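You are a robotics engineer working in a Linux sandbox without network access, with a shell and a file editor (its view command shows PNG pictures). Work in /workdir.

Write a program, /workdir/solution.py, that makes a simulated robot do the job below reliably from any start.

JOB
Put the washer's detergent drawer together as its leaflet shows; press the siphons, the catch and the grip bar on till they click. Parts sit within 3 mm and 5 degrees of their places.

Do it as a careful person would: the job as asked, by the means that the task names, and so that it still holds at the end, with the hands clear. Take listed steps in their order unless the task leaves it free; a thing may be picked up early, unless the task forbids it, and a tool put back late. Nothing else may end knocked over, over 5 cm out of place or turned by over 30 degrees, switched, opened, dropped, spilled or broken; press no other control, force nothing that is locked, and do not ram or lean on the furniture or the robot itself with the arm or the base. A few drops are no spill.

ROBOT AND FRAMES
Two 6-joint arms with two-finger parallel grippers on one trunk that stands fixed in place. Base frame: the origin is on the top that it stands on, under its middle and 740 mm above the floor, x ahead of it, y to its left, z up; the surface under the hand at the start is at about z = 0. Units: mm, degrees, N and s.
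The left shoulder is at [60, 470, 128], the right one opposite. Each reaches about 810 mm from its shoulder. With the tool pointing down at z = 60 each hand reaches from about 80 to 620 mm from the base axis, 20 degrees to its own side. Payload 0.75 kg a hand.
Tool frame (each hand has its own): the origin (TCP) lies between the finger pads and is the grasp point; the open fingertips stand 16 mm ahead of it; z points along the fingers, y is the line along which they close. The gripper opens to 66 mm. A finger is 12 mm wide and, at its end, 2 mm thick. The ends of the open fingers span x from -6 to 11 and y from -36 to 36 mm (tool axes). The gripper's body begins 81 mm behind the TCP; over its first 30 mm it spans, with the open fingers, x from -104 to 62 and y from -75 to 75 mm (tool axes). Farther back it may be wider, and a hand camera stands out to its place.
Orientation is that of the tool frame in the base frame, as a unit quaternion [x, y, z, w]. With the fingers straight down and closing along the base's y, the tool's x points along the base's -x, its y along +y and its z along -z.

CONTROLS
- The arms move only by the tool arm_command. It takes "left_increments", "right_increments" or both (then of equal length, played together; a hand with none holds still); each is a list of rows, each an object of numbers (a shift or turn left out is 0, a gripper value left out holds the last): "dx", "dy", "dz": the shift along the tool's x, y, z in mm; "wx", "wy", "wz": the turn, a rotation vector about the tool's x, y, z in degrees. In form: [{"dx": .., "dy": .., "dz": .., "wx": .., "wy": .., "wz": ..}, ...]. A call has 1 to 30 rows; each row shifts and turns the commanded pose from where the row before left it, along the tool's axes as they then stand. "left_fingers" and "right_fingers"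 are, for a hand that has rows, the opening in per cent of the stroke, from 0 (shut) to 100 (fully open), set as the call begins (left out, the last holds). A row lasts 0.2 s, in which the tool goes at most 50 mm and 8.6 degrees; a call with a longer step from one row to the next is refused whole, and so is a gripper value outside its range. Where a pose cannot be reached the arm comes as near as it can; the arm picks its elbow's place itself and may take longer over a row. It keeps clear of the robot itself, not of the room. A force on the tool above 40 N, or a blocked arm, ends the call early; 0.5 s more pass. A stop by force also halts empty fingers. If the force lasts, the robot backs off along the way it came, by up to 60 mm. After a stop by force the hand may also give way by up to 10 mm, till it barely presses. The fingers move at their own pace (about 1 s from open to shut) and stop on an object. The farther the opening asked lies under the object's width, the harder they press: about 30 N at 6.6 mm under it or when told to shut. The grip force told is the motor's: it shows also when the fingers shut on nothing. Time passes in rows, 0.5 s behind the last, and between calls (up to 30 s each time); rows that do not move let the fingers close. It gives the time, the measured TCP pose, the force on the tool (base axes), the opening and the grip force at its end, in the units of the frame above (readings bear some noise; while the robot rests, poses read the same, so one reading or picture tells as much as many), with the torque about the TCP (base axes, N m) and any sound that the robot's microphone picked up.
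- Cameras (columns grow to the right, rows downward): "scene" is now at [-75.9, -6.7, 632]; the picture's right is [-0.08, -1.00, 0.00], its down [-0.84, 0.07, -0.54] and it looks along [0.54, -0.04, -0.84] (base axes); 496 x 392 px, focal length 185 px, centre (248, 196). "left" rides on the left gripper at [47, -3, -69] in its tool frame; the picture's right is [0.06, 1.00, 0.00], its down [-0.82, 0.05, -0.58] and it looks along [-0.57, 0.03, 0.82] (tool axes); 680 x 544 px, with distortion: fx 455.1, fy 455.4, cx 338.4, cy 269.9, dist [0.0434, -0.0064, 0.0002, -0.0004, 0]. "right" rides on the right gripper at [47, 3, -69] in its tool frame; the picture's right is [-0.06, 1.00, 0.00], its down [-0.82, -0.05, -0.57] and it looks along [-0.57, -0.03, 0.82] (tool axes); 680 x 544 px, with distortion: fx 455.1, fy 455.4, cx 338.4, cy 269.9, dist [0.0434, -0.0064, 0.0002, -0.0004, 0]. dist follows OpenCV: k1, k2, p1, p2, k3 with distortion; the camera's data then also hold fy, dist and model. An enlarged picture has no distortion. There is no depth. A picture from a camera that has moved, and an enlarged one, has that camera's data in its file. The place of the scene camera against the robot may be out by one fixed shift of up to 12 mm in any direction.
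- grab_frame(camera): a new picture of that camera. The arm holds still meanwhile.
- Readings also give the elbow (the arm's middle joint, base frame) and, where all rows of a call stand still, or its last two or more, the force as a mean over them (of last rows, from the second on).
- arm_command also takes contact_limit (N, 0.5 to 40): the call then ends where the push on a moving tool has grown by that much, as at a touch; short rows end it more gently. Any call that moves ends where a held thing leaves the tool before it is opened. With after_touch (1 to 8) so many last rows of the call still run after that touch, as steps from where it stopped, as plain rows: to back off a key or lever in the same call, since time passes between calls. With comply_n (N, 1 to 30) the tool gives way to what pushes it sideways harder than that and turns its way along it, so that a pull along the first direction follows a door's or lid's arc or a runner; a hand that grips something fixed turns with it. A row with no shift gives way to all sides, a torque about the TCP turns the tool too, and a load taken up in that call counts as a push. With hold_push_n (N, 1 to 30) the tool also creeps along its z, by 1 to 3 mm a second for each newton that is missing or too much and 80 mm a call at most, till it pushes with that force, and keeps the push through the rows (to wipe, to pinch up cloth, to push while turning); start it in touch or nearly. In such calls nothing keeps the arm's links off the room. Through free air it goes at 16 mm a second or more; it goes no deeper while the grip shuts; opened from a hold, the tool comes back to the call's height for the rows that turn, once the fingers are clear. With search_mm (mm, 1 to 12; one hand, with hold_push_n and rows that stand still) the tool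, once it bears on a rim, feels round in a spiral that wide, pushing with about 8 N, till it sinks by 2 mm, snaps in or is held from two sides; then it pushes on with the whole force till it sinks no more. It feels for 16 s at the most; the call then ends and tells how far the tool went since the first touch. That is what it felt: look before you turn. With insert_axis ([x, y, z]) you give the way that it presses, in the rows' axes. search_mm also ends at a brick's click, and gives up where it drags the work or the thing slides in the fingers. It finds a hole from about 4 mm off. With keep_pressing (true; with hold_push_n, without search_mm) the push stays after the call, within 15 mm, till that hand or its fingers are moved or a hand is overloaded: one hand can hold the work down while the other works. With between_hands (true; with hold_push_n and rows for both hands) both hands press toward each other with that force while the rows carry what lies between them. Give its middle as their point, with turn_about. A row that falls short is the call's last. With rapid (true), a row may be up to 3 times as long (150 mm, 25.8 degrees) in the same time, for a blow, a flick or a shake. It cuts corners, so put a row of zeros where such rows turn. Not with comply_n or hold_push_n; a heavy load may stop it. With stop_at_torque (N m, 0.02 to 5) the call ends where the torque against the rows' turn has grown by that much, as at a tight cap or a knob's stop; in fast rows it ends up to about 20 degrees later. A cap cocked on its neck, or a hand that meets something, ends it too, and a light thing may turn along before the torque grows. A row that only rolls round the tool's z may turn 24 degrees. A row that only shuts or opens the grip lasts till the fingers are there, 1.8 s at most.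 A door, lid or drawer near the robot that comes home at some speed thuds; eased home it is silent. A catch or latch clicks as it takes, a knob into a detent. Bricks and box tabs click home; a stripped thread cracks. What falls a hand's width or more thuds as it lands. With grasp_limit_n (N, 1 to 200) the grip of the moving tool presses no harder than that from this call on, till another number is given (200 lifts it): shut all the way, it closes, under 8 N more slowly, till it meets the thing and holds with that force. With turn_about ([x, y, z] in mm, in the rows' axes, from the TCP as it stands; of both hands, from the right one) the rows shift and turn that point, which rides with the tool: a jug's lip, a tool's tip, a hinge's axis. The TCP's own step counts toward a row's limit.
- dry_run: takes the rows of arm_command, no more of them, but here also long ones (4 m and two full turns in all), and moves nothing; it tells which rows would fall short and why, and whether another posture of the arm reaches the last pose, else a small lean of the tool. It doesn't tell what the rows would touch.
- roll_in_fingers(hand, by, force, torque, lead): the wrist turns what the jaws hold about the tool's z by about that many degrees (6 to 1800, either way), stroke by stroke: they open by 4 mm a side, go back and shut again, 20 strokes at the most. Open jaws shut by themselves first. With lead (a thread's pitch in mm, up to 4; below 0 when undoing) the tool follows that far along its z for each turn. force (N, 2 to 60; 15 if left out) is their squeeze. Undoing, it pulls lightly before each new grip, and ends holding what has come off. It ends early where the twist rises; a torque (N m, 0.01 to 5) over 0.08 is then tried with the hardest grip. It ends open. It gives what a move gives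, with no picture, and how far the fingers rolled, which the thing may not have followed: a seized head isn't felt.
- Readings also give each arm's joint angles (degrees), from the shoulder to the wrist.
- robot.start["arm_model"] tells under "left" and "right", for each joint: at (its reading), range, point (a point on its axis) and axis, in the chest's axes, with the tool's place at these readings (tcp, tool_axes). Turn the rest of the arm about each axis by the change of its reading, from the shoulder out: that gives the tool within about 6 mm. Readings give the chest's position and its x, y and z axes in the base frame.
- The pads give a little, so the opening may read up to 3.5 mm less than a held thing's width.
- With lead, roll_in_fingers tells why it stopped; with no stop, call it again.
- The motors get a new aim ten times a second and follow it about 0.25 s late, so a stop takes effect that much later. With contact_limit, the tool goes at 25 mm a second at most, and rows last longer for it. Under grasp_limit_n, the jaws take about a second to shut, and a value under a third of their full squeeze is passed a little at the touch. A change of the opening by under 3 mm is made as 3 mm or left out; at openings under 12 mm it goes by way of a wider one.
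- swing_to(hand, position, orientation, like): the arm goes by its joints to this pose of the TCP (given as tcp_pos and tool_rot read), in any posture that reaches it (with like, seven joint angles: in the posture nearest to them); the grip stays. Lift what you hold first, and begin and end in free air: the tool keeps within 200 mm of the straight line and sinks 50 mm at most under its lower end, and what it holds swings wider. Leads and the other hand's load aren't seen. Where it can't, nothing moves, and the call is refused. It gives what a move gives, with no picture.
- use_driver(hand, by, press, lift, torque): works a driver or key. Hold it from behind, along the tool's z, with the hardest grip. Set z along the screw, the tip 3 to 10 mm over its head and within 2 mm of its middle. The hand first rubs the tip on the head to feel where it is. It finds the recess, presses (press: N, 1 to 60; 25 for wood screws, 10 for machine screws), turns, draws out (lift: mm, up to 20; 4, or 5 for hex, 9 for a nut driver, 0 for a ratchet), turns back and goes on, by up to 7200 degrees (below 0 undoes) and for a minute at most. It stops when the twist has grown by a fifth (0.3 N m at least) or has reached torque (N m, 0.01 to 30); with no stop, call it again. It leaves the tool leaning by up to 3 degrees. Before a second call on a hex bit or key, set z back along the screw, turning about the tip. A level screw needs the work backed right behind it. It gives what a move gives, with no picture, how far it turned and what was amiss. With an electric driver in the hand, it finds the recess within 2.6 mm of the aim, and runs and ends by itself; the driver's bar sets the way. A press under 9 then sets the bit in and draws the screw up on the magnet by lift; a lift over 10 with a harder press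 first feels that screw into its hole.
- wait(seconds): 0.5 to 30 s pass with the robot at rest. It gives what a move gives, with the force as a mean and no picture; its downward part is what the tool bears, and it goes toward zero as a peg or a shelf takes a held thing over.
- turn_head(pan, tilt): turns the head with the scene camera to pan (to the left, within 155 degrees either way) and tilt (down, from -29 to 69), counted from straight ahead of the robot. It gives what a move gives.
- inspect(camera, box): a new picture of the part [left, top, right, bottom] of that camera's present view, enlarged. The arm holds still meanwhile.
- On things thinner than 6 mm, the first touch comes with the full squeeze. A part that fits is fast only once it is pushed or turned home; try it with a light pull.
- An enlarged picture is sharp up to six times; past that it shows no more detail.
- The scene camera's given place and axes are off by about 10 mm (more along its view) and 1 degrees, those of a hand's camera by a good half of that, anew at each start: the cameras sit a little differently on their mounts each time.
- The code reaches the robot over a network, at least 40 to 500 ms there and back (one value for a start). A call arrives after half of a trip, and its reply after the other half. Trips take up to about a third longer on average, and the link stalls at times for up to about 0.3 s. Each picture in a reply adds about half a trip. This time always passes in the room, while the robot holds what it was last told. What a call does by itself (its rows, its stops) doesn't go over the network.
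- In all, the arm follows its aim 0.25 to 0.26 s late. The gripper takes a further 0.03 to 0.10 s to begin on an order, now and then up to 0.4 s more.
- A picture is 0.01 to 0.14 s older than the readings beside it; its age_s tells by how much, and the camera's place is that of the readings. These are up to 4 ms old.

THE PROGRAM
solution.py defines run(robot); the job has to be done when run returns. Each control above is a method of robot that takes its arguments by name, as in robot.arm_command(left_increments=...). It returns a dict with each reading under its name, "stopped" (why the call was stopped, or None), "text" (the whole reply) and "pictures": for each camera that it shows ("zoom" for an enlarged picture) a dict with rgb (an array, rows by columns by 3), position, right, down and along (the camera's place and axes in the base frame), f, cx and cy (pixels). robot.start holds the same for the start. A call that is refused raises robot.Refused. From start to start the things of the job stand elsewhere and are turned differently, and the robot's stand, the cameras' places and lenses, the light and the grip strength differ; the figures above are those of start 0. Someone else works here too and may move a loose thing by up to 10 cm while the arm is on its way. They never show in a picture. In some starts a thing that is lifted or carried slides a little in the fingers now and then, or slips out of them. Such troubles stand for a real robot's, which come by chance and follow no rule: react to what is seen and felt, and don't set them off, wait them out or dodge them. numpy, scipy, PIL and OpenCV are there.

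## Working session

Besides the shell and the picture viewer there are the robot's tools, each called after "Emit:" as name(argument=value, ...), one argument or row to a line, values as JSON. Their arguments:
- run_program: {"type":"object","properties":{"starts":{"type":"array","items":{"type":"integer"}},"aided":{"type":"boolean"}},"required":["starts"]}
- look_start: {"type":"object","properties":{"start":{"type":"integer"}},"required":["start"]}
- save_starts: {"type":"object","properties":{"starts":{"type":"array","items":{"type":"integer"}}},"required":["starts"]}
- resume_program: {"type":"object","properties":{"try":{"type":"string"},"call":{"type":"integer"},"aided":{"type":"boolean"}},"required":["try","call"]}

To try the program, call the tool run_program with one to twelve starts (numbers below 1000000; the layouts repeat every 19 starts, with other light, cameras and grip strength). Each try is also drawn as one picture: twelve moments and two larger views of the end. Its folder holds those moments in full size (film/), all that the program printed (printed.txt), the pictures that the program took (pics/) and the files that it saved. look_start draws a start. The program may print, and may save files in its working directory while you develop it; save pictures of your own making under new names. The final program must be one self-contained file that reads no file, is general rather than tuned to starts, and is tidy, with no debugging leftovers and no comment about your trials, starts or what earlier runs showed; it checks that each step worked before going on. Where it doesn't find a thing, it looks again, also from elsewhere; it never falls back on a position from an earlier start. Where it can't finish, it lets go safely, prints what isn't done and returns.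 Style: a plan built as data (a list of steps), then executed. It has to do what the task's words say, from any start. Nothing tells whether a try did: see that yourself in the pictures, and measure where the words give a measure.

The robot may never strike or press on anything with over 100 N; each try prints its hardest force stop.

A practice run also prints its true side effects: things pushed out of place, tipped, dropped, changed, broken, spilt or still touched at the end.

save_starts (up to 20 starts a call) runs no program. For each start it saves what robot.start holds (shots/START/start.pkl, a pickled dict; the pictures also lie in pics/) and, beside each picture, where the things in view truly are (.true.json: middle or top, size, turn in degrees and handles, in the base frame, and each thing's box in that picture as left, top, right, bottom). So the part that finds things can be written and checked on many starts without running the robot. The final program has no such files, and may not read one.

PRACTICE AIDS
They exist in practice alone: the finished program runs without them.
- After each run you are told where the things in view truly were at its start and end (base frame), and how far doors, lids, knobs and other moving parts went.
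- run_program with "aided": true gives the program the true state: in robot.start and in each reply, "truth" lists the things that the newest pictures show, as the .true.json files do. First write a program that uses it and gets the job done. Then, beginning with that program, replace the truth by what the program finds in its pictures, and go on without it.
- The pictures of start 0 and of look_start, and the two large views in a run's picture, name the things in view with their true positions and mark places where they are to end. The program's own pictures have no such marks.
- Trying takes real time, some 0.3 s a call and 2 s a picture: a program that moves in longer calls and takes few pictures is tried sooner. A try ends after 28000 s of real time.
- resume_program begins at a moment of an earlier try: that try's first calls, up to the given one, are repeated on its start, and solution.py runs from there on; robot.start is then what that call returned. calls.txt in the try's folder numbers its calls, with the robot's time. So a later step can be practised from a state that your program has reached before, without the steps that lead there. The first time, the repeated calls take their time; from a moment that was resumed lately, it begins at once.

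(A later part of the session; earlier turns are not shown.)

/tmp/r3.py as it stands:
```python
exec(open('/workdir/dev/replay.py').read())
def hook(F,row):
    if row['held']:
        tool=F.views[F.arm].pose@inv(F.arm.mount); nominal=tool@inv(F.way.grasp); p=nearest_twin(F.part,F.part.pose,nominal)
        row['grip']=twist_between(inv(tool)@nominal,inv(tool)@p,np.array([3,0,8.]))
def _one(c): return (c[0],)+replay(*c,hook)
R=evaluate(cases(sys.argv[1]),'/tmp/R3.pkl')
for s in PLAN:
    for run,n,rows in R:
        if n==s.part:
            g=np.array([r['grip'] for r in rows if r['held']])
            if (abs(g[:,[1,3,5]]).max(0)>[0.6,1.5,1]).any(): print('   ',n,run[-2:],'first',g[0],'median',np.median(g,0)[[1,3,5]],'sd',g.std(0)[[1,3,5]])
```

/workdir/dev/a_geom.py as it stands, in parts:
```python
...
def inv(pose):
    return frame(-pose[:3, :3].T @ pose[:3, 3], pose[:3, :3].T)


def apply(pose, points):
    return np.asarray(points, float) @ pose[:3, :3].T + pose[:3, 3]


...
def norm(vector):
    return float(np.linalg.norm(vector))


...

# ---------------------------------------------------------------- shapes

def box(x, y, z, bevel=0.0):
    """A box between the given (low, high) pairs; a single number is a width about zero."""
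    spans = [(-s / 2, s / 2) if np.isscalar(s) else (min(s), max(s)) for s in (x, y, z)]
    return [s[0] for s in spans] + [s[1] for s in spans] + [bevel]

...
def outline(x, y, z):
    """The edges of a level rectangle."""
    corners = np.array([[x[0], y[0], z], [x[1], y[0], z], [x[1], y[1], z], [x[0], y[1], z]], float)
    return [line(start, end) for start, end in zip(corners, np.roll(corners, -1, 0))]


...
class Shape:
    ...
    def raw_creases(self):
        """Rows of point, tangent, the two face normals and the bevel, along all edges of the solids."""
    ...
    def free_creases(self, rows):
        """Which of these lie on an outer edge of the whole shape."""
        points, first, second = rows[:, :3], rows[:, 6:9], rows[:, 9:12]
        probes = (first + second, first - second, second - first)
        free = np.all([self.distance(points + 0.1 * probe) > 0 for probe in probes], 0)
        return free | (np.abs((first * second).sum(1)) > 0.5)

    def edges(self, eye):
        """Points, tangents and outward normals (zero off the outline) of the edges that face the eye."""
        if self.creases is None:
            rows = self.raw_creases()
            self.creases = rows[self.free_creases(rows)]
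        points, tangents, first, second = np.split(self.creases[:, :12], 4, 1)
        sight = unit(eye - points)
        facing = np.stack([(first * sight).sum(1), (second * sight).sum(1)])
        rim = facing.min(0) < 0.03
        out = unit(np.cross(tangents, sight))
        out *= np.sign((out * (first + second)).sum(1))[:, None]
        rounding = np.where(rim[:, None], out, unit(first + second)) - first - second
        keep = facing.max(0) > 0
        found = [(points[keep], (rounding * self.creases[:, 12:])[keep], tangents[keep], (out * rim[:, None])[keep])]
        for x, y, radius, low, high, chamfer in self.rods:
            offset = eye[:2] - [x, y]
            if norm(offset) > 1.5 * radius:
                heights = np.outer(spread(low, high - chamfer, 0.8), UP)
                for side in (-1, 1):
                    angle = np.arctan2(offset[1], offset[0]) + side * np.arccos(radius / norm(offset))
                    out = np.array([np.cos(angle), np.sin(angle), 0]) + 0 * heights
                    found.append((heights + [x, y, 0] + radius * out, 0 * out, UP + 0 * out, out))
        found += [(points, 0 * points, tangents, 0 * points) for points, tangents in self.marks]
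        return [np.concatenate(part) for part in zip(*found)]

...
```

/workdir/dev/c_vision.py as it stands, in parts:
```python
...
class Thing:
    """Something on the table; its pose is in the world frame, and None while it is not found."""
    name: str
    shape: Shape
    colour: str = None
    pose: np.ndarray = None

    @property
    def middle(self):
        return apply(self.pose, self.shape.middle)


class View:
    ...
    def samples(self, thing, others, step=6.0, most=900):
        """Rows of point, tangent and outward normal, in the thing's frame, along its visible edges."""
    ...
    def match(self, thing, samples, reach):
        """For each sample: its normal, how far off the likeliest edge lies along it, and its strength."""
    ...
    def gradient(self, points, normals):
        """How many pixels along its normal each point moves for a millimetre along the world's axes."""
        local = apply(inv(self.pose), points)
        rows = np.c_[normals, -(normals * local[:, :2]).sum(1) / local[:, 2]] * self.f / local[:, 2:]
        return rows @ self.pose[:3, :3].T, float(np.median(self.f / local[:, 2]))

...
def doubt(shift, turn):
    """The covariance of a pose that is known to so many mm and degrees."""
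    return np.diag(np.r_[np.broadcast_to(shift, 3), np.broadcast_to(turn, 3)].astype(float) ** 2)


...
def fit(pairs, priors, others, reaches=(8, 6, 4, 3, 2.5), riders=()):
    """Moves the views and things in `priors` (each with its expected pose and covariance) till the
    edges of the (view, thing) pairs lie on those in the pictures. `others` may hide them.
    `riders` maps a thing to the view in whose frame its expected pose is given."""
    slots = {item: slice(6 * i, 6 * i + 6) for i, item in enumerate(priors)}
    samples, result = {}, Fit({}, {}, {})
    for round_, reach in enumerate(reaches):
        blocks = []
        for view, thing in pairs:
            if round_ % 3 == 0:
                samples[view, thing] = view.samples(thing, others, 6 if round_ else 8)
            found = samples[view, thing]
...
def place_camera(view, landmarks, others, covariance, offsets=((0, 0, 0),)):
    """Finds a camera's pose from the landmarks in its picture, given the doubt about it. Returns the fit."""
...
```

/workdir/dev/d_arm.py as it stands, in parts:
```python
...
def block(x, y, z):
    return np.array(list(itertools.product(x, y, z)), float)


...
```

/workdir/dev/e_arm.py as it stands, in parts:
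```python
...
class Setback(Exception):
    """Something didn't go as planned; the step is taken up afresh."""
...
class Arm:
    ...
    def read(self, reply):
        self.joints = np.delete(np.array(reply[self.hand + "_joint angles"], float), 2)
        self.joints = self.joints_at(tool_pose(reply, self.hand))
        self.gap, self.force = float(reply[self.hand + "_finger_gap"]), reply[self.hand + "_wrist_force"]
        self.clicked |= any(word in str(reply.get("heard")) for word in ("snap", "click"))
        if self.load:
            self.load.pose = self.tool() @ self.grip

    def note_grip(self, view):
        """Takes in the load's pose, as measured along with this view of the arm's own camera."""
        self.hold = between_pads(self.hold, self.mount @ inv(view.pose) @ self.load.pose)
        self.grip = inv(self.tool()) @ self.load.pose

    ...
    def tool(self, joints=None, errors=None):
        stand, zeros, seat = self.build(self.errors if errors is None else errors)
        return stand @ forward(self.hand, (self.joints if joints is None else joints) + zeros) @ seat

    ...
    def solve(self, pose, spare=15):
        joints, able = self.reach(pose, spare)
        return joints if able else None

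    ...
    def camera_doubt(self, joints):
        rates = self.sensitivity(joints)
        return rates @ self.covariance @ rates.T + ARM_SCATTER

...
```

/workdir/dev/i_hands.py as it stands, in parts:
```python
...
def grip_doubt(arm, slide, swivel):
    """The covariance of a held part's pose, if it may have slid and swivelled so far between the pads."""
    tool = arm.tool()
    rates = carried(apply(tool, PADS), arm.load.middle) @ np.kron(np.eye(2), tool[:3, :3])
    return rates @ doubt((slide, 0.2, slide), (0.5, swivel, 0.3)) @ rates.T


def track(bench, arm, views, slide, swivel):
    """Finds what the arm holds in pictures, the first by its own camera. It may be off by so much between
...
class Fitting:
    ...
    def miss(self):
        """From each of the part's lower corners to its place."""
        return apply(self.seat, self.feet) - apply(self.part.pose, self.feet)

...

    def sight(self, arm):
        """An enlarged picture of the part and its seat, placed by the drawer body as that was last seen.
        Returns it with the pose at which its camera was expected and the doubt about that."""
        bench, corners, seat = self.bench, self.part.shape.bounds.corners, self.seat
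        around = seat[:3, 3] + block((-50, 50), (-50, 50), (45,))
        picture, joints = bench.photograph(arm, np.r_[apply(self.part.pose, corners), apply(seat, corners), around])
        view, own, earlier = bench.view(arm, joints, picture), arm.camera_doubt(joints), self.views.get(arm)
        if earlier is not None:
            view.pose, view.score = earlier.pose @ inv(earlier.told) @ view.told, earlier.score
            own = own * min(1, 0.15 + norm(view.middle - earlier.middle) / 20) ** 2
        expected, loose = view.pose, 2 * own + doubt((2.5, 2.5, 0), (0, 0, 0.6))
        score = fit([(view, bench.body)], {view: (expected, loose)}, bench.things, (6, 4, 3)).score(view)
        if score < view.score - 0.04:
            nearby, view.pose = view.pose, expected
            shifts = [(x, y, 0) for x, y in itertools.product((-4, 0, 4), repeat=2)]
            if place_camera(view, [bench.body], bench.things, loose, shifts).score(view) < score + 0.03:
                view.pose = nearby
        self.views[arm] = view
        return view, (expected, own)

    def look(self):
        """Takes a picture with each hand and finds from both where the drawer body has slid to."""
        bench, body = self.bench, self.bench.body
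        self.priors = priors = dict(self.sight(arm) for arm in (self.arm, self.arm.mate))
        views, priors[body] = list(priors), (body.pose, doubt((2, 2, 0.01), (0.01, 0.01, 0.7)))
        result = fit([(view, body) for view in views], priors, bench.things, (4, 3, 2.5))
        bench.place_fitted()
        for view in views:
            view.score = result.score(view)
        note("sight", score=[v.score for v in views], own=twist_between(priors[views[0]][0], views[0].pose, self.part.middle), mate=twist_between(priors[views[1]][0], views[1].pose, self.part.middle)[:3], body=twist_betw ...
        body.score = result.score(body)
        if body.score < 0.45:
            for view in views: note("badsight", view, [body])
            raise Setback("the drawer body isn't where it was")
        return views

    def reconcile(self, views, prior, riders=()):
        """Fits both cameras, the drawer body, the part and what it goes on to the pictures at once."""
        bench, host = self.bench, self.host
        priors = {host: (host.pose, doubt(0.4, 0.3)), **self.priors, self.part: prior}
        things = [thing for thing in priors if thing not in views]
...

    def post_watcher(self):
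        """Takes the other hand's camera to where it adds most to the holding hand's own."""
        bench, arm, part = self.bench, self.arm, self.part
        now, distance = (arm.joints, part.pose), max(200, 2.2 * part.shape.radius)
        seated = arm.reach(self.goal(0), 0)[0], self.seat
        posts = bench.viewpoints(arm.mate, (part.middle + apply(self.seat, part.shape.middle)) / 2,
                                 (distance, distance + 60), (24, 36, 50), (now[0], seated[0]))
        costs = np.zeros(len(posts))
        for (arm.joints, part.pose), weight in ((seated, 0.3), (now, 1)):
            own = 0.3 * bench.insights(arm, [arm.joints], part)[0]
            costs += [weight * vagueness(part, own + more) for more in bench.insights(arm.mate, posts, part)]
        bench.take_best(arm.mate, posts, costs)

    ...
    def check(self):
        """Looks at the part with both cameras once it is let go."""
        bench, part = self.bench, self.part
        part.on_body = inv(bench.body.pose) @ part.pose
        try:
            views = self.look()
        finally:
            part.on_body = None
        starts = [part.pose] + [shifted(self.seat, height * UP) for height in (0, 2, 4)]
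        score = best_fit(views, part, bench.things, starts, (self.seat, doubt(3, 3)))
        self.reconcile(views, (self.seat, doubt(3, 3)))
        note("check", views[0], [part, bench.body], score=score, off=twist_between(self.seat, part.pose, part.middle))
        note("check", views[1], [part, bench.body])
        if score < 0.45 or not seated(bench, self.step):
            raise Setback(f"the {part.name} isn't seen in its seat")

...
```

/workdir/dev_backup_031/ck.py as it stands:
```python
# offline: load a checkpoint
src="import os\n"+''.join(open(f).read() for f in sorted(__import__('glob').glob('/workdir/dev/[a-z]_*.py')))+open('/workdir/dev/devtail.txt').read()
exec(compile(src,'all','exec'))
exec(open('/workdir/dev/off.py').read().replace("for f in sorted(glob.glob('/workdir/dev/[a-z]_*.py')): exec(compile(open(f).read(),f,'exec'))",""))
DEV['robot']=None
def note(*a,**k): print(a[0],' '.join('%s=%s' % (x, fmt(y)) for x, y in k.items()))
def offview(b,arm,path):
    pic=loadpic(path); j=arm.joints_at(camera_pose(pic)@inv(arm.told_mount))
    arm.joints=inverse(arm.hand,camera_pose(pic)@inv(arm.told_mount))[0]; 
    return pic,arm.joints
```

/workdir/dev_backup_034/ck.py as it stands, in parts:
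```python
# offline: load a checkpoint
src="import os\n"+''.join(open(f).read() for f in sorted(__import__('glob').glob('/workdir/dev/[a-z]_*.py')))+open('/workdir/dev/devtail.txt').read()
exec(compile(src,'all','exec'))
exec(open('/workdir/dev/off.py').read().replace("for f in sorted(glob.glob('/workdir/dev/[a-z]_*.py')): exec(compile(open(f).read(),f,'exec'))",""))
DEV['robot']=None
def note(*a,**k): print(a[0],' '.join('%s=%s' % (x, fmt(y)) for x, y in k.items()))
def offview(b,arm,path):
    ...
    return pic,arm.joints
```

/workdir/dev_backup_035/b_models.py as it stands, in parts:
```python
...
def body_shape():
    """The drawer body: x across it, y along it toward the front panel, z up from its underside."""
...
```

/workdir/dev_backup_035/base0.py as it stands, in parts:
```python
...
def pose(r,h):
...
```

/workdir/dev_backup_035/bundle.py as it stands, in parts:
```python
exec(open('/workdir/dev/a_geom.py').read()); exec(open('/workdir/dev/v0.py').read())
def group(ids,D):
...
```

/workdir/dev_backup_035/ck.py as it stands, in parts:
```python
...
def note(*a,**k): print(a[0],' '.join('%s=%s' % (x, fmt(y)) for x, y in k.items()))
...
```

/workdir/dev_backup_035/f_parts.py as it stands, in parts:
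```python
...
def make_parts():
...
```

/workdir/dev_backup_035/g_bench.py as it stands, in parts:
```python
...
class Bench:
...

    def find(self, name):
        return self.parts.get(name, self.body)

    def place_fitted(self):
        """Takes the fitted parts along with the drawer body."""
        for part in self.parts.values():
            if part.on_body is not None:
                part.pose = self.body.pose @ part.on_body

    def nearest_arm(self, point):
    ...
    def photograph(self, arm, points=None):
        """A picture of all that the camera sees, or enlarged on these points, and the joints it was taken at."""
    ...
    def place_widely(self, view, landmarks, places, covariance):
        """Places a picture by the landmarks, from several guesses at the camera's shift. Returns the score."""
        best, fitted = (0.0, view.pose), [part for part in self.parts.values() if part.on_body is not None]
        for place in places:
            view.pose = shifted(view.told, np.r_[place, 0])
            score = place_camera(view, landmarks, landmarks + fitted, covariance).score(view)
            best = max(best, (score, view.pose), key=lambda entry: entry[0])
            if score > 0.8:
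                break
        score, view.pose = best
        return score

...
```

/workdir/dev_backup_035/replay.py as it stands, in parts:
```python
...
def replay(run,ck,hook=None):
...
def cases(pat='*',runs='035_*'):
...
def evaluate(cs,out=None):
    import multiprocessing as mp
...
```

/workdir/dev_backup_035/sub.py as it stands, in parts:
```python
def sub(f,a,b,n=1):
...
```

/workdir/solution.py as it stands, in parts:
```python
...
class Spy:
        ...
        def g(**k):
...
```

View /tmp/m.png

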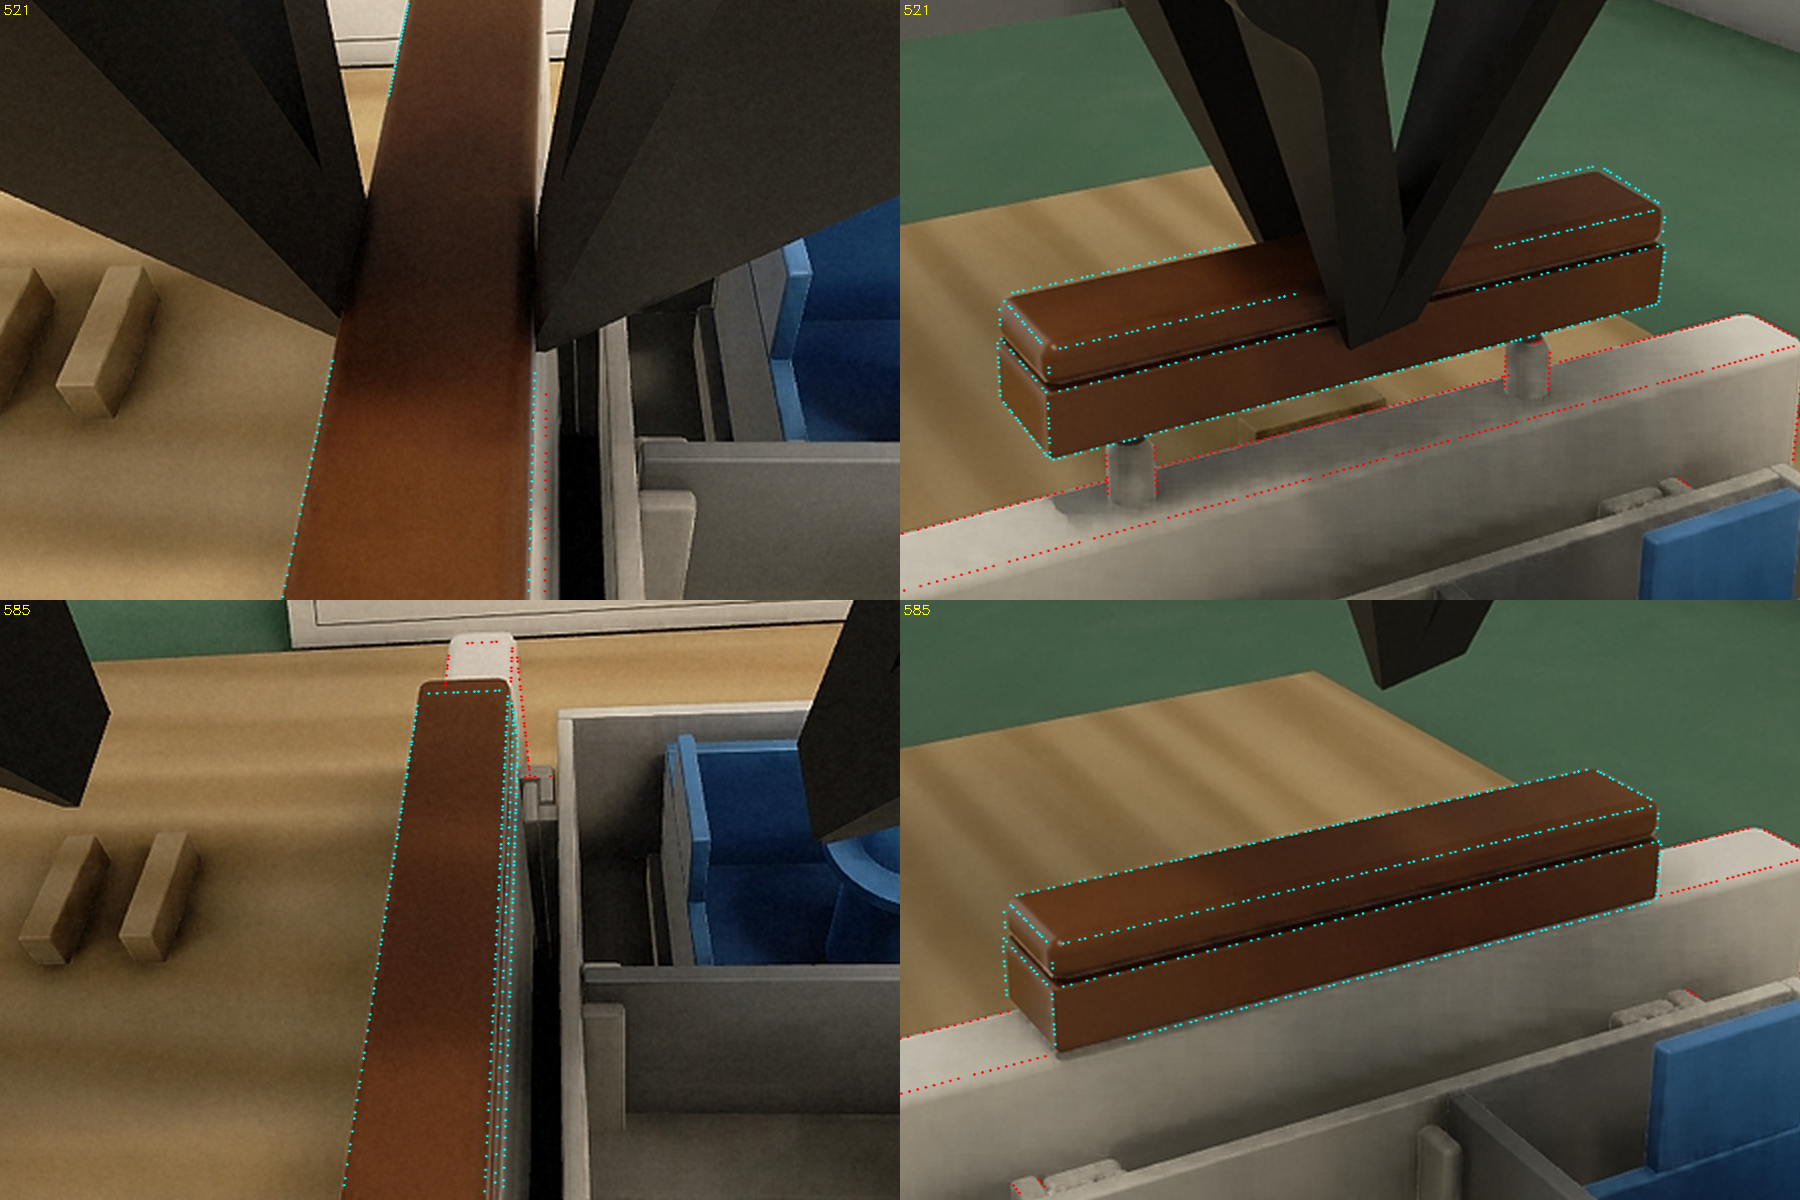

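```bash
cd /workdir && cat > /tmp/r5.py <<'E'
exec(open('/workdir/dev/replay.py').read())
def hook(F,row):
    out=[]
    if row['held'] and row['call']%2: row['res']=[]; return
    for v in F.views.values():
        for t in {F.bench.body,F.part,F.host}:
            s=v.samples(t,F.bench.things,6)
            if len(s)<5: continue
            n,off,st,w=v.match(t,s,4); g,scale=v.gradient(apply(t.pose,s[:,0]),n); g=g@t.pose[:3,:3]
            out.append((t.name,np.c_[s[:,0],s[:,1],(abs(s[:,2]).sum(1)>0),g/scale,off/scale,st].astype(np.float32)))
    row['res']=out
def _one(c): return (c[0],)+replay(*c,hook)
R=evaluate(cases('*'),'/tmp/R5.pkl')
E
OPENBLAS_NUM_THREADS=1 timeout 570 python3 /tmp/r5.py >/dev/null; cat > /tmp/r6.py <<'E'
exec(open('/workdir/dev/replay.py').read())
R=pickle.load(open('/tmp/R5.pkl','rb')); P=make_parts(); shapes={n:p.shape for n,p in P.items()}; shapes['drawer body']=body_shape()
for name in sys.argv[1:]:
    A=np.concatenate([a for _,_,rows in R for r in rows for n,a in r['res'] if n==name]); sh=shapes[name]
    rows=sh.raw_creases(); rows=rows[sh.free_creases(rows)]
    C=np.concatenate([rows[:,:6]]+[np.c_[p,t] for p,t in sh.marks])
    from scipy.spatial import cKDTree
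    d,i=cKDTree(np.c_[C[:,:3],3*abs(C[:,3:6])]).query(np.c_[A[:,:3],3*abs(A[:,3:6])])
    ax=abs(A[:,3:6]).argmax(1); straight=abs(A[:,3:6]).max(1)>0.9999
    key=np.c_[ax,np.where(np.eye(3)[ax]>0,0,C[i,:3]).round(1),A[:,6]]
    print(name,len(A))
    for k in np.unique(key[straight],axis=0):
        m=straight&(key==k).all(1)
        if m.sum()<len(A)/250: continue
        a=A[m]; o=[j for j in range(3) if j!=k[0]]; G=a[:,7:10][:,o]; x=np.zeros(2)
        for _ in range(6):
            w=a[:,11]/(1+((a[:,10]-G@x)/0.35)**2)**1.5; H=G.T@(G*w[:,None]); x=np.linalg.solve(H+np.eye(2)*w.sum()*0.01,G.T@(w*a[:,10]))
        dd=np.zeros(3); dd[o]=x
        print('  along','xyz'[int(k[0])],k[1:4],'rim' if k[4] else '   ','n=%5d'%m.sum(),'str %.2f'%a[:,11].mean(),'inl %.2f'%(w.sum()/(a[:,11].sum()+1e-6)),'move',dd)
E
python3 /tmp/r6.py "drawer body"
```

```text
drawer body 247655
  along x [   0. -130.   52.]     n= 1067 str 0.94 inl 0.94 move [ 0.    0.   -0.25]
  along x [   0. -130.   52.] rim n= 5917 str 0.96 inl 0.96 move [0.   0.03 0.05]
  along x [   0.  -126.9   52. ]     n= 5754 str 0.88 inl 0.84 move [ 0.   -0.11 -0.22]
  along x [   0.  -126.9   52. ] rim n= 1181 str 0.99 inl 0.98 move [0.   0.02 0.01]
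  along x [  0.  -45.5  16. ] rim n= 1855 str 0.86 inl 0.86 move [0.   0.03 0.04]
  along x [  0.  -42.5  16. ]     n= 1340 str 0.62 inl 0.75 move [ 0.   -0.29 -0.37]
  along x [  0.  -42.5  16. ] rim n= 1359 str 0.77 inl 0.87 move [ 0.   -0.12  0.07]
  along x [ 0.  -4.8  4.2]     n= 1503 str 0.42 inl 0.93 move [0.   0.1  0.12]
  along x [ 0.  -1.6  4.2]     n= 1529 str 0.43 inl 0.95 move [0.   0.06 0.15]
  along x [0.  1.6 4.2]     n= 1494 str 0.44 inl 0.95 move [0.   0.04 0.11]
  along x [0.  4.8 4.2]     n= 1430 str 0.47 inl 0.95 move [ 0.   -0.    0.16]
  along x [ 0.  18.5 16. ]     n= 1574 str 0.77 inl 0.81 move [ 0.    0.34 -0.43]
  along x [ 0.  21.5 16. ] rim n= 1699 str 0.94 inl 0.88 move [ 0.    0.27 -0.04]
  along x [ 0.  24.5 16. ]     n= 1656 str 0.62 inl 0.85 move [ 0.   -0.1  -0.31]
  along x [ 0.  27.5 16. ] rim n= 1664 str 0.82 inl 0.86 move [ 0.   -0.2   0.05]
  along x [  0.  111.5  16. ]     n= 1127 str 0.09 inl 0.74 move [ 0.    0.56 -0.01]
  along x [  0.  126.9  52. ]     n=11195 str 0.88 inl 0.83 move [ 0.    0.   -0.28]
  along x [  0.  126.9  52. ] rim n= 5451 str 0.98 inl 0.91 move [0.   0.09 0.13]
  along x [  0. 130.  52.]     n= 5134 str 0.84 inl 0.86 move [ 0.   -0.07 -0.18]
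  along x [  0. 130.  52.] rim n=12267 str 0.96 inl 0.93 move [0.   0.   0.04]
  along y [-66.   0.  52.]     n= 8204 str 0.81 inl 0.65 move [ 0.02  0.   -0.25]
  along y [-66.   0.  52.] rim n=10522 str 0.96 inl 0.97 move [0.02 0.   0.01]
  along y [-62.9   0.   52. ]     n=10691 str 0.89 inl 0.94 move [-0.04  0.   -0.03]
  along y [-62.9   0.   52. ] rim n= 8214 str 0.97 inl 0.96 move [-0.01  0.    0.05]
  along y [28.  0. 36.]     n= 1147 str 0.58 inl 0.92 move [-0.09  0.    0.  ]
  along y [62.9  0.  52. ]     n=20582 str 0.82 inl 0.90 move [ 0.    0.   -0.13]
  along y [62.9  0.  52. ] rim n=12940 str 0.90 inl 0.91 move [ 0.02  0.   -0.  ]
  along y [66.  0. 52.]     n= 5564 str 0.88 inl 0.92 move [-0.07  0.   -0.05]
  along y [66.  0. 52.] rim n=29376 str 0.94 inl 0.92 move [-0.    0.    0.04]
  along z [-66. 130.   0.] rim n= 2194 str 0.96 inl 0.96 move [0.03 0.03 0.  ]
  along z [-56.7 -50.    0. ]     n= 1178 str 0.13 inl 0.47 move [-0.11  0.04  0.  ]
  along z [-56.7 -43.    0. ] rim n= 1149 str 0.38 inl 0.94 move [-0.09 -0.09  0.  ]
  along z [-56.7 -40.    0. ]     n= 1462 str 0.08 inl 0.51 move [-0.15  0.05  0.  ]
  along z [-56.7  40.    0. ]     n= 1860 str 0.19 inl 0.60 move [-0.08 -0.04  0.  ]
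  along z [-56.7  50.    0. ] rim n= 1106 str 0.58 inl 0.83 move [-0.06  0.07  0.  ]
  along z [  -0.  -120.7    0. ]     n= 1853 str 0.23 inl 0.40 move [ 0.49 -0.28  0.  ]
  along z [ -0.  120.7   0. ]     n= 2492 str 0.52 inl 0.55 move [0.12 0.2  0.  ]
  along z [ -0.  120.7   0. ] rim n= 2743 str 0.78 inl 0.70 move [-0.09 -0.12  0.  ]
  along z [   3.  -120.7    0. ] rim n= 1648 str 0.36 inl 0.56 move [ 0.13 -0.2   0.  ]
  along z [  3.  120.7   0. ] rim n= 2096 str 0.76 inl 0.65 move [-0.38 -0.7   0.  ]
  along z [ 28. -97.   0.] rim n= 1361 str 0.43 inl 0.83 move [-0.08  0.04  0.  ]
  along z [ 28. -73.   0.]     n= 1088 str 0.36 inl 0.82 move [-0.25  0.48  0.  ]
  along z [ 38. 137.   0.] rim n= 1084 str 0.82 inl 0.87 move [-0.07 -0.05  0.  ]
  along z [ 42. -97.   0.] rim n= 1221 str 0.76 inl 0.90 move [0.07 0.02 0.  ]
  along z [ 42. -73.   0.] rim n= 1866 str 0.56 inl 0.86 move [0.14 0.05 0.  ]
  along z [  66. -130.    0.] rim n= 1757 str 0.85 inl 0.68 move [-0.19 -0.17  0.  ]
```

```bash
cd /workdir && python3 /tmp/r6.py "grip bar" "front panel" "release catch" "bleach cup"
```

```text
grip bar 13964
  along x [ 0. -8.  0.] rim n= 1617 str 0.91 inl 0.81 move [ 0.    0.17 -0.03]
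  along x [ 0.  -8.   9.2]     n= 1329 str 0.78 inl 0.78 move [ 0.    0.18 -0.08]
  along x [ 0. -8. 15.]     n= 1621 str 0.33 inl 0.38 move [ 0.   -0.09  0.35]
  along x [ 0. -8. 15.] rim n= 1687 str 0.92 inl 0.88 move [ 0.    0.01 -0.03]
  along x [0. 8. 0.] rim n=  736 str 0.91 inl 0.89 move [ 0.   -0.05  0.03]
  along x [0.  8.  9.2]     n=  544 str 0.88 inl 0.66 move [ 0.   -0.23 -0.33]
  along x [ 0.  8. 15.]     n=  671 str 0.49 inl 0.54 move [0.   0.14 0.28]
  along x [ 0.  8. 15.] rim n= 2639 str 0.90 inl 0.82 move [ 0.    0.01 -0.14]
  along y [-45.   0.   0.] rim n=  250 str 0.34 inl 0.57 move [ 0.11  0.   -0.04]
  along y [-45.    0.    9.2]     n=  245 str 0.48 inl 0.57 move [-0.08  0.    0.14]
  along y [-45.   0.  15.]     n=  275 str 0.63 inl 0.28 move [0.13 0.   0.38]
  along y [-45.   0.  15.] rim n=  228 str 0.95 inl 0.67 move [0.06 0.   0.01]
  along y [45.  0.  0.] rim n=  117 str 0.27 inl 0.52 move [ 0.49  0.   -0.41]
  along y [45.   0.   9.2]     n=  110 str 0.38 inl 0.59 move [ 0.07  0.   -0.35]
  along y [45.  0. 15.]     n=  149 str 0.54 inl 0.79 move [-0.25  0.   -0.39]
  along y [45.  0. 15.] rim n=  599 str 0.68 inl 0.79 move [-0.03  0.   -0.03]
  along z [-45.  -8.   0.]     n=  252 str 0.40 inl 0.54 move [-0.14  0.2   0.  ]
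  along z [-45.   8.   0.] rim n=  358 str 0.54 inl 0.66 move [0.12 0.17 0.  ]
  along z [45. -8.  0.] rim n=  437 str 0.52 inl 0.67 move [-0.02  0.07  0.  ]
  along z [45.  8.  0.]     n=  100 str 0.18 inl 0.59 move [-0.1   0.03  0.  ]
front panel 37516
  along x [  0. -14.  50.]     n=  359 str 0.72 inl 0.48 move [ 0.   -0.61  0.56]
  along x [  0. -11.  50.] rim n=  291 str 0.81 inl 0.76 move [ 0.   -0.07 -0.08]
  along x [ 0. -7.  0.] rim n= 2411 str 0.88 inl 0.86 move [ 0.   -0.01  0.01]
  along x [ 0. -7. 66.]     n= 7235 str 0.44 inl 0.40 move [ 0.   -0.07  1.  ]
  along x [ 0. -7. 66.] rim n= 2277 str 0.94 inl 0.95 move [ 0.   -0.01  0.01]
  along x [ 0.  7. 66.] rim n= 6952 str 0.94 inl 0.92 move [ 0.    0.01 -0.  ]
  along y [-76.   0.   0.] rim n=  211 str 0.98 inl 0.89 move [ 0.03  0.   -0.  ]
  along y [-76.   0.  66.]     n=  414 str 0.34 inl 0.57 move [-1.02  0.    1.15]
  along y [-52.   0.  50.]     n=  209 str 0.85 inl 0.76 move [-0.13  0.   -0.21]
  along y [52.  0. 50.] rim n=  245 str 0.79 inl 0.79 move [ 0.16  0.   -0.15]
  along y [76.  0. 66.] rim n=  732 str 0.87 inl 0.89 move [-0.11  0.    0.04]
  along z [-76.  -7.   0.]     n= 2367 str 0.61 inl 0.37 move [-0.79 -0.29  0.  ]
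  along z [-76.   7.   0.] rim n= 2403 str 0.98 inl 0.98 move [0.01 0.01 0.  ]
  along z [-52. -14.   0.]     n=  935 str 0.87 inl 0.73 move [0.05 0.16 0.  ]
  along z [-42.5 -14.    0. ] rim n=  928 str 0.48 inl 0.81 move [-0.05 -0.03  0.  ]
  along z [-31.   7.   0.] rim n=  185 str 0.90 inl 0.91 move [-0.16 -0.04  0.  ]
  along z [-30.6   1.9   0. ] rim n=  224 str 0.97 inl 0.89 move [-0.12 -0.05  0.  ]
  along z [-30.  -2.   0.] rim n=  164 str 0.84 inl 0.82 move [-0.03  0.01  0.  ]
  along z [30.  2.  0.] rim n=  170 str 0.55 inl 0.69 move [ 0.15 -0.04  0.  ]
  along z [ 42.5 -14.    0. ]     n=  932 str 0.91 inl 0.86 move [0.02 0.09 0.  ]
  along z [ 42.5 -11.    0. ] rim n=  952 str 0.97 inl 0.96 move [ 0.08 -0.03  0.  ]
  along z [ 52. -14.   0.] rim n=  932 str 0.79 inl 0.86 move [0.05 0.06 0.  ]
  along z [76. -7.  0.] rim n= 1403 str 0.86 inl 0.91 move [0.05 0.07 0.  ]
release catch 6239
  along x [  0. -16.  13.] rim n=  121 str 0.72 inl 0.76 move [ 0.   -0.03 -0.05]
  along x [  0.  -16.   24.3]     n=  153 str 0.93 inl 0.77 move [0.   0.09 0.01]
  along x [  0.  -16.   24.3] rim n=  117 str 0.93 inl 0.93 move [ 0.    0.03 -0.  ]
  along x [  0.  -11.5   0. ] rim n=  175 str 0.90 inl 0.91 move [ 0.    0.03 -0.06]
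  along x [ 0.  16.  24.3] rim n=  275 str 0.86 inl 0.87 move [ 0.   -0.03  0.06]
  along y [-9.  0. 13.] rim n=  656 str 0.35 inl 0.61 move [ 0.13  0.   -0.18]
  along y [-9.   0.  24.3]     n=  671 str 0.45 inl 0.67 move [0.14 0.   0.11]
  along y [-9.   0.  24.3] rim n=  614 str 0.82 inl 0.92 move [0.04 0.   0.07]
  along y [-6.5  0.   0. ] rim n=  366 str 0.30 inl 0.59 move [ 0.16  0.   -0.21]
  along y [6.5 0.  0. ] rim n=  275 str 0.92 inl 0.93 move [-0.    0.    0.01]
  along y [ 9.  0. 13.] rim n=  664 str 0.80 inl 0.79 move [-0.    0.   -0.08]
  along y [ 9.   0.  24.3]     n=  592 str 0.87 inl 0.84 move [-0.08  0.    0.04]
  along y [ 9.   0.  24.3] rim n=  326 str 0.90 inl 0.97 move [-0.01  0.    0.03]
  along z [ -9. -16.   0.]     n=  176 str 0.32 inl 0.76 move [0.01 0.66 0.  ]
  along z [-9. 16.  0.] rim n=  186 str 0.55 inl 0.87 move [-0.02 -0.2   0.  ]
  along z [ -6.5 -11.5   0. ]     n=  129 str 0.22 inl 0.83 move [0.07 0.59 0.  ]
  along z [ -6.5 -11.5   0. ] rim n=   45 str 0.72 inl 0.86 move [0.23 0.17 0.  ]
  along z [-6.5 11.5  0. ] rim n=   97 str 0.36 inl 0.83 move [0.05 0.11 0.  ]
  along z [  6.5 -11.5   0. ]     n=   33 str 0.59 inl 0.79 move [-0.1  -0.02  0.  ]
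  along z [  6.5 -11.5   0. ] rim n=  181 str 0.86 inl 0.75 move [-0.04  0.11  0.  ]
  along z [ 6.5 11.5  0. ] rim n=  136 str 0.81 inl 0.82 move [ 0.07 -0.23  0.  ]
  along z [  9. -16.   0.] rim n=  130 str 0.84 inl 0.88 move [0.   0.17 0.  ]
  along z [ 9. 16.  0.] rim n=   91 str 0.87 inl 0.94 move [-0.18 -0.13  0.  ]
bleach cup 56927
  along x [  0. -30.   0.] rim n=  621 str 0.44 inl 0.82 move [0.   0.16 0.01]
  along x [  0. -30.  42.]     n= 1317 str 0.37 inl 0.66 move [ 0.   -0.05  0.02]
  along x [  0. -30.  42.] rim n= 1173 str 0.84 inl 0.92 move [ 0.   -0.03 -0.  ]
  along x [  0. -30.  60.]     n= 1511 str 0.33 inl 0.50 move [0.   0.02 0.01]
  along x [  0. -30.  60.] rim n=  892 str 0.82 inl 0.92 move [ 0.   -0.03 -0.05]
  along x [  0. -27.  42.]     n= 1163 str 0.90 inl 0.86 move [ 0.    0.06 -0.21]
  along x [  0. -27.  42.] rim n= 1119 str 0.80 inl 0.88 move [0.   0.04 0.01]
  along x [  0. -27.  60.]     n=  939 str 0.74 inl 0.73 move [ 0.    0.04 -0.1 ]
  along x [  0. -27.  60.] rim n= 1522 str 0.85 inl 0.90 move [ 0.    0.04 -0.04]
  along x [ 0. 27. 42.]     n= 1419 str 0.59 inl 0.86 move [ 0.   -0.   -0.07]
  along x [ 0. 27. 42.] rim n=  462 str 0.89 inl 0.89 move [ 0.   -0.    0.14]
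  along x [ 0. 27. 60.]     n=  832 str 0.55 inl 0.82 move [ 0.    0.09 -0.1 ]
  along x [ 0. 27. 60.] rim n=  377 str 0.91 inl 0.91 move [ 0.   -0.03  0.01]
  along x [ 0. 30. 42.]     n=  233 str 0.42 inl 0.73 move [0.   0.19 0.01]
  along x [ 0. 30. 42.] rim n= 1819 str 0.78 inl 0.80 move [ 0.   -0.01 -0.05]
  along x [ 0. 30. 60.] rim n=  990 str 0.82 inl 0.86 move [ 0.   -0.02 -0.02]
  along y [-27.   0.   0.] rim n= 1271 str 0.61 inl 0.57 move [0.31 0.   0.05]
  along y [-27.   0.  42.]     n=  913 str 0.19 inl 0.93 move [-0.01  0.    0.06]
  along y [-27.   0.  42.] rim n= 3489 str 0.76 inl 0.87 move [-0.03  0.   -0.03]
  along y [-24.   0.  42.]     n= 3233 str 0.88 inl 0.90 move [ 0.08  0.   -0.01]
  along y [-24.   0.  42.] rim n= 2481 str 0.53 inl 0.92 move [0.02 0.   0.  ]
  along y [24.  0. 42.]     n= 2581 str 0.53 inl 0.81 move [0.06 0.   0.05]
  along y [24.  0. 42.] rim n= 1840 str 0.92 inl 0.93 move [-0.07  0.   -0.09]
  along y [27.  0. 42.]     n= 1192 str 0.75 inl 0.84 move [-0.31  0.   -0.17]
  along y [27.  0. 42.] rim n= 2937 str 0.54 inl 0.85 move [-0.04  0.   -0.01]
  along z [-27. -30.   0.]     n=  478 str 0.22 inl 0.79 move [-0.2  0.2  0. ]
  along z [-27. -30.   0.] rim n=  677 str 0.66 inl 0.89 move [-0.03  0.03  0.  ]
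  along z [-27.  30.   0.] rim n= 1301 str 0.44 inl 0.66 move [0.05 0.04 0.  ]
  along z [-12. -30.   0.]     n=  758 str 0.60 inl 0.55 move [-0.06 -0.09  0.  ]
  along z [-12. -30.   0.] rim n=  256 str 0.36 inl 0.73 move [ 0.11 -0.01  0.  ]
  along z [-12. -27.   0.] rim n= 1614 str 0.85 inl 0.86 move [-0.09 -0.13  0.  ]
  along z [-12.  27.   0.]     n=  755 str 0.14 inl 0.66 move [-0.14  0.09  0.  ]
  along z [-12.  27.   0.] rim n=  520 str 0.48 inl 0.84 move [0.13 0.   0.  ]
  along z [-12.  30.   0.] rim n=  968 str 0.81 inl 0.74 move [0.19 0.06 0.  ]
  along z [ 1.3 -3.9  0. ] rim n=  297 str 0.79 inl 0.95 move [ 0.07 -0.07  0.  ]
  along z [ 12. -30.   0.]     n=  330 str 0.09 inl 0.68 move [-0.02 -0.1   0.  ]
  along z [ 12. -30.   0.] rim n= 1073 str 0.73 inl 0.85 move [0.11 0.12 0.  ]
  along z [ 12. -27.   0.]     n=  517 str 0.61 inl 0.76 move [ 0.32 -0.12  0.  ]
  along z [ 12. -27.   0.] rim n=  632 str 0.80 inl 0.85 move [ 0.02 -0.01  0.  ]
  along z [12. 27.  0.]     n=  489 str 0.59 inl 0.75 move [0.03 0.   0.  ]
  along z [12. 27.  0.] rim n=  388 str 0.67 inl 0.85 move [-0.12 -0.08  0.  ]
  along z [12. 30.  0.] rim n=  727 str 0.78 inl 0.88 move [ 0.02 -0.03  0.  ]
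  along z [ 27. -30.   0.] rim n= 1114 str 0.70 inl 0.89 move [-0.05 -0.16  0.  ]
  along z [27. 30.  0.] rim n=  482 str 0.56 inl 0.86 move [ 0.03 -0.05  0.  ]
```

```bash
cd /workdir && python3 - <<'E'
exec(open('/workdir/dev/sub.py').read())
sub('a_geom.py','''        keep = facing.max(0) > 0
''','''        keep = (facing.max(0) > 0) & (rim | (self.creases[:, 12] < SHARP))
''')
sub('a_geom.py','''# ---------------------------------------------------------------- shapes
''','''# ---------------------------------------------------------------- shapes

# An edge with a wider bevel than this shows only where it lies on the outline.
SHARP = 1.2

''')
sub('g_bench.py','''    def find(self, name):''','''    @property
    def fitted(self):
        return [part for part in self.parts.values() if part.on_body is not None]

    def find(self, name):''')
sub('g_bench.py','''        for part in self.parts.values():
            if part.on_body is not None:
                part.pose = self.body.pose @ part.on_body
''','''        for part in self.fitted:
            part.pose = self.body.pose @ part.on_body
''')
sub('g_bench.py','''        best, fitted = (0.0, view.pose), [part for part in self.parts.values() if part.on_body is not None]
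''','''        best = 0.0, view.pose
''')
sub('g_bench.py','landmarks + fitted, covariance','landmarks + self.fitted, covariance')
s=open('/workdir/dev/i_hands.py').read()
i=s.index('    def sight(self, arm)'); j=s.index('    def post_watcher')
s=s[:i]+'''    def sight(self, arm):
        """An enlarged picture of the part and its seat, placed by the drawer as that was last seen."""
        bench, corners, seat = self.bench, self.part.shape.bounds.corners, self.seat
        around = seat[:3, 3] + block((-50, 50), (-50, 50), (45,))
        picture, joints = bench.photograph(arm, np.r_[apply(self.part.pose, corners), apply(seat, corners), around])
        view, own, earlier = bench.view(arm, joints, picture), arm.camera_doubt(joints), self.views.get(arm)
        if earlier is not None:
            view.pose, view.score = earlier.pose @ inv(earlier.told) @ view.told, earlier.score
            own = own * min(1, 0.15 + norm(view.middle - earlier.middle) / 20) ** 2
        expected, loose, drawer = view.pose, 2 * own + doubt((2.5, 2.5, 0), (0, 0, 0.6)), [bench.body] + bench.fitted
        score = fit([(view, thing) for thing in drawer], {view: (expected, loose)}, bench.things, (6, 4, 3)).score(view)
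        if score < view.score - 0.04:
            nearby, view.pose = view.pose, expected
            shifts = [(x, y, 0) for x, y in itertools.product((-4, 0, 4), repeat=2)]
            farther = place_camera(view, drawer, bench.things, loose, shifts).score(view)
            score, view.pose = (farther, view.pose) if farther > score + 0.03 else (score, nearby)
        self.views[arm], self.priors[arm], view.score = view, (expected, own), score
        return view

    def look(self):
        views = [self.sight(arm) for arm in (self.arm, self.arm.mate)]
        self.bench.body.score = np.mean([view.score for view in views])
        note("sight", score=[v.score for v in views])
        if self.bench.body.score < 0.45:
            for view in views: note("badsight", view, [self.bench.body])
            raise Setback("the drawer body isn't where it was")
        return views

    def reconcile(self, prior, carrier):
        """Fits both cameras, the drawer, which may have slid, and the part to the pictures at once.
        The part's expected pose is given in the frame of its carrier."""
        bench, body, host = self.bench, self.bench.body, self.host
        things = {body: (body.pose, doubt((2, 2, 0.01), (0.01, 0.01, 0.7))), self.part: prior}
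        things.update({part: (part.on_body, doubt(0.4, 0.3)) for part in bench.fitted})
        views = {view: self.priors[arm] for arm, view in self.views.items()}
        fit(list(itertools.product(views, things)), {**views, **things}, bench.things, (4, 3, 2.5),
            {self.part: carrier, **dict.fromkeys(bench.fitted, body)})
        if host is not body:
            host.on_body = inv(body.pose) @ host.pose
        bench.place_fitted()

    def see(self, slide=1.0, swivel=1.5):
        """Measures the held part against its seat; it may have moved between the pads by so much."""
        arm, views = self.arm, self.look()
        score = track(self.bench, arm, views, slide, swivel)
        self.reconcile((inv(arm.mount) @ arm.hold, grip_doubt(arm, slide, swivel)), views[0])
        arm.note_grip(views[0])
        for v in views: note("track", v, [self.part, self.bench.body], score=score)
        note("  at", miss=self.miss[[0, 3]].ravel(), pressed=self.arm.tool()[2, 3] - self.arm.tool(self.arm.aim - self.arm.lag)[2, 3], force=self.arm.force[2])
        if score < 0.35:
            raise Setback(f"the {self.part.name} isn't seen in the hand")

'''+s[j:]
open('/workdir/dev/i_hands.py','w').write(s)
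sub('i_hands.py','''        part.on_body = inv(bench.body.pose) @ part.pose
        try:
            views = self.look()
        finally:
            part.on_body = None
        starts''','''        views = self.look()
        starts''')
sub('i_hands.py','self.reconcile(views, (self.seat, doubt(3, 3)))','self.reconcile((inv(bench.body.pose) @ self.seat, doubt(3, 3)), bench.body)')
sub('c_vision.py','`riders` maps a thing to the view in whose frame','`riders` maps a thing to the view or thing in whose frame')
E
time OPENBLAS_NUM_THREADS=1 timeout 570 python3 /tmp/r3.py '*'
```

```text
long divider     held n=25 mean [-0.16 -0.14] rms [0.47 0.77] max [1.03 2.3 ] | check mean [ 0.5   0.16 -0.05  0.05 -0.52  0.05] rms [0.58 0.37 0.11 0.08 0.52 0.14] bad 0
liquid flap      held n=29 mean [-0.5  0.3] rms [0.92 1.04] max [1.81 4.09] | check mean [ 0.57 -0.13 -0.3  -0.14  0.01 -0.09] rms [0.69 0.31 0.75 0.32 0.36 0.24] bad 0
short divider    held n=29 mean [-0.39 -0.05] rms [0.78 0.56] max [1.82 1.13] | check mean [ 0.53 -0.2  -0.23 -0.2  -0.16 -0.34] rms [0.76 0.3  0.31 0.72 0.26 0.52] bad 0
softener cup     held n=25 mean [-0.43 -0.22] rms [0.81 0.57] max [1.49 0.99] | check mean [ 0.79  0.47 -0.06  0.09  0.12  0.02] rms [0.83 0.51 0.07 0.09 0.15 0.17] bad 0
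bleach cup       held n=26 mean [-0.4  -0.21] rms [0.74 0.61] max [1.47 1.31] | check mean [ 0.61  0.37 -0.13  0.04  0.05  0.1 ] rms [0.75 0.59 0.15 0.07 0.11 0.24] bad 0
softener siphon  held n=8 mean [ 0.38 -0.19] rms [0.9  0.48] max [2.21 0.74] | check mean [-0.1  -0.02 -0.11  0.02 -0.41 -0.  ] rms [1.27 0.29 0.28 0.2  0.61 0.  ] bad 0
bleach siphon    held n=8 mean [0.35 0.21] rms [0.44 0.93] max [0.96 2.49] | check mean [ 0.06  0.01 -0.03 -0.04 -0.2  -0.  ] rms [0.79 0.06 0.05 0.18 0.33 0.  ] bad 0
release catch    held n=10 mean [ 0.23 -0.  ] rms [0.52 0.54] max [1.33 0.96] | check mean [ 0.08  0.17  0.51  0.43 -0.44  0.66] rms [0.18 0.31 0.6  1.4  0.59 0.95] bad 1
front panel      held n=27 mean [0.1  0.23] rms [0.27 0.33] max [0.61 0.55] | check mean [-0.16 -0.25  0.19  0.07  0.12  0.13] rms [0.39 0.38 0.2  0.09 0.13 0.16] bad 0
grip bar         held n=9 mean [-0.5  -1.12] rms [0.73 1.29] max [1.4  2.07] | check mean [ 0.09  0.55 -0.51 -0.69  0.01  0.15] rms [0.38 0.88 0.64 1.38 0.19 0.32] bad 0
    liquid flap 53 first [-0.02 -0.14 -0.75 -0.02  0.27 -0.13] median [-0.14  0.01 -0.1 ] sd [0.03 1.05 0.17]
    grip bar 51 first [ 2.36 -0.47 -3.49 -1.64  0.26  0.09] median [-0.33 -1.64 -0.  ] sd [0.18 0.64 0.19]
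real	2m59.248s
user	5m51.464s
sys	0m2.659s
```

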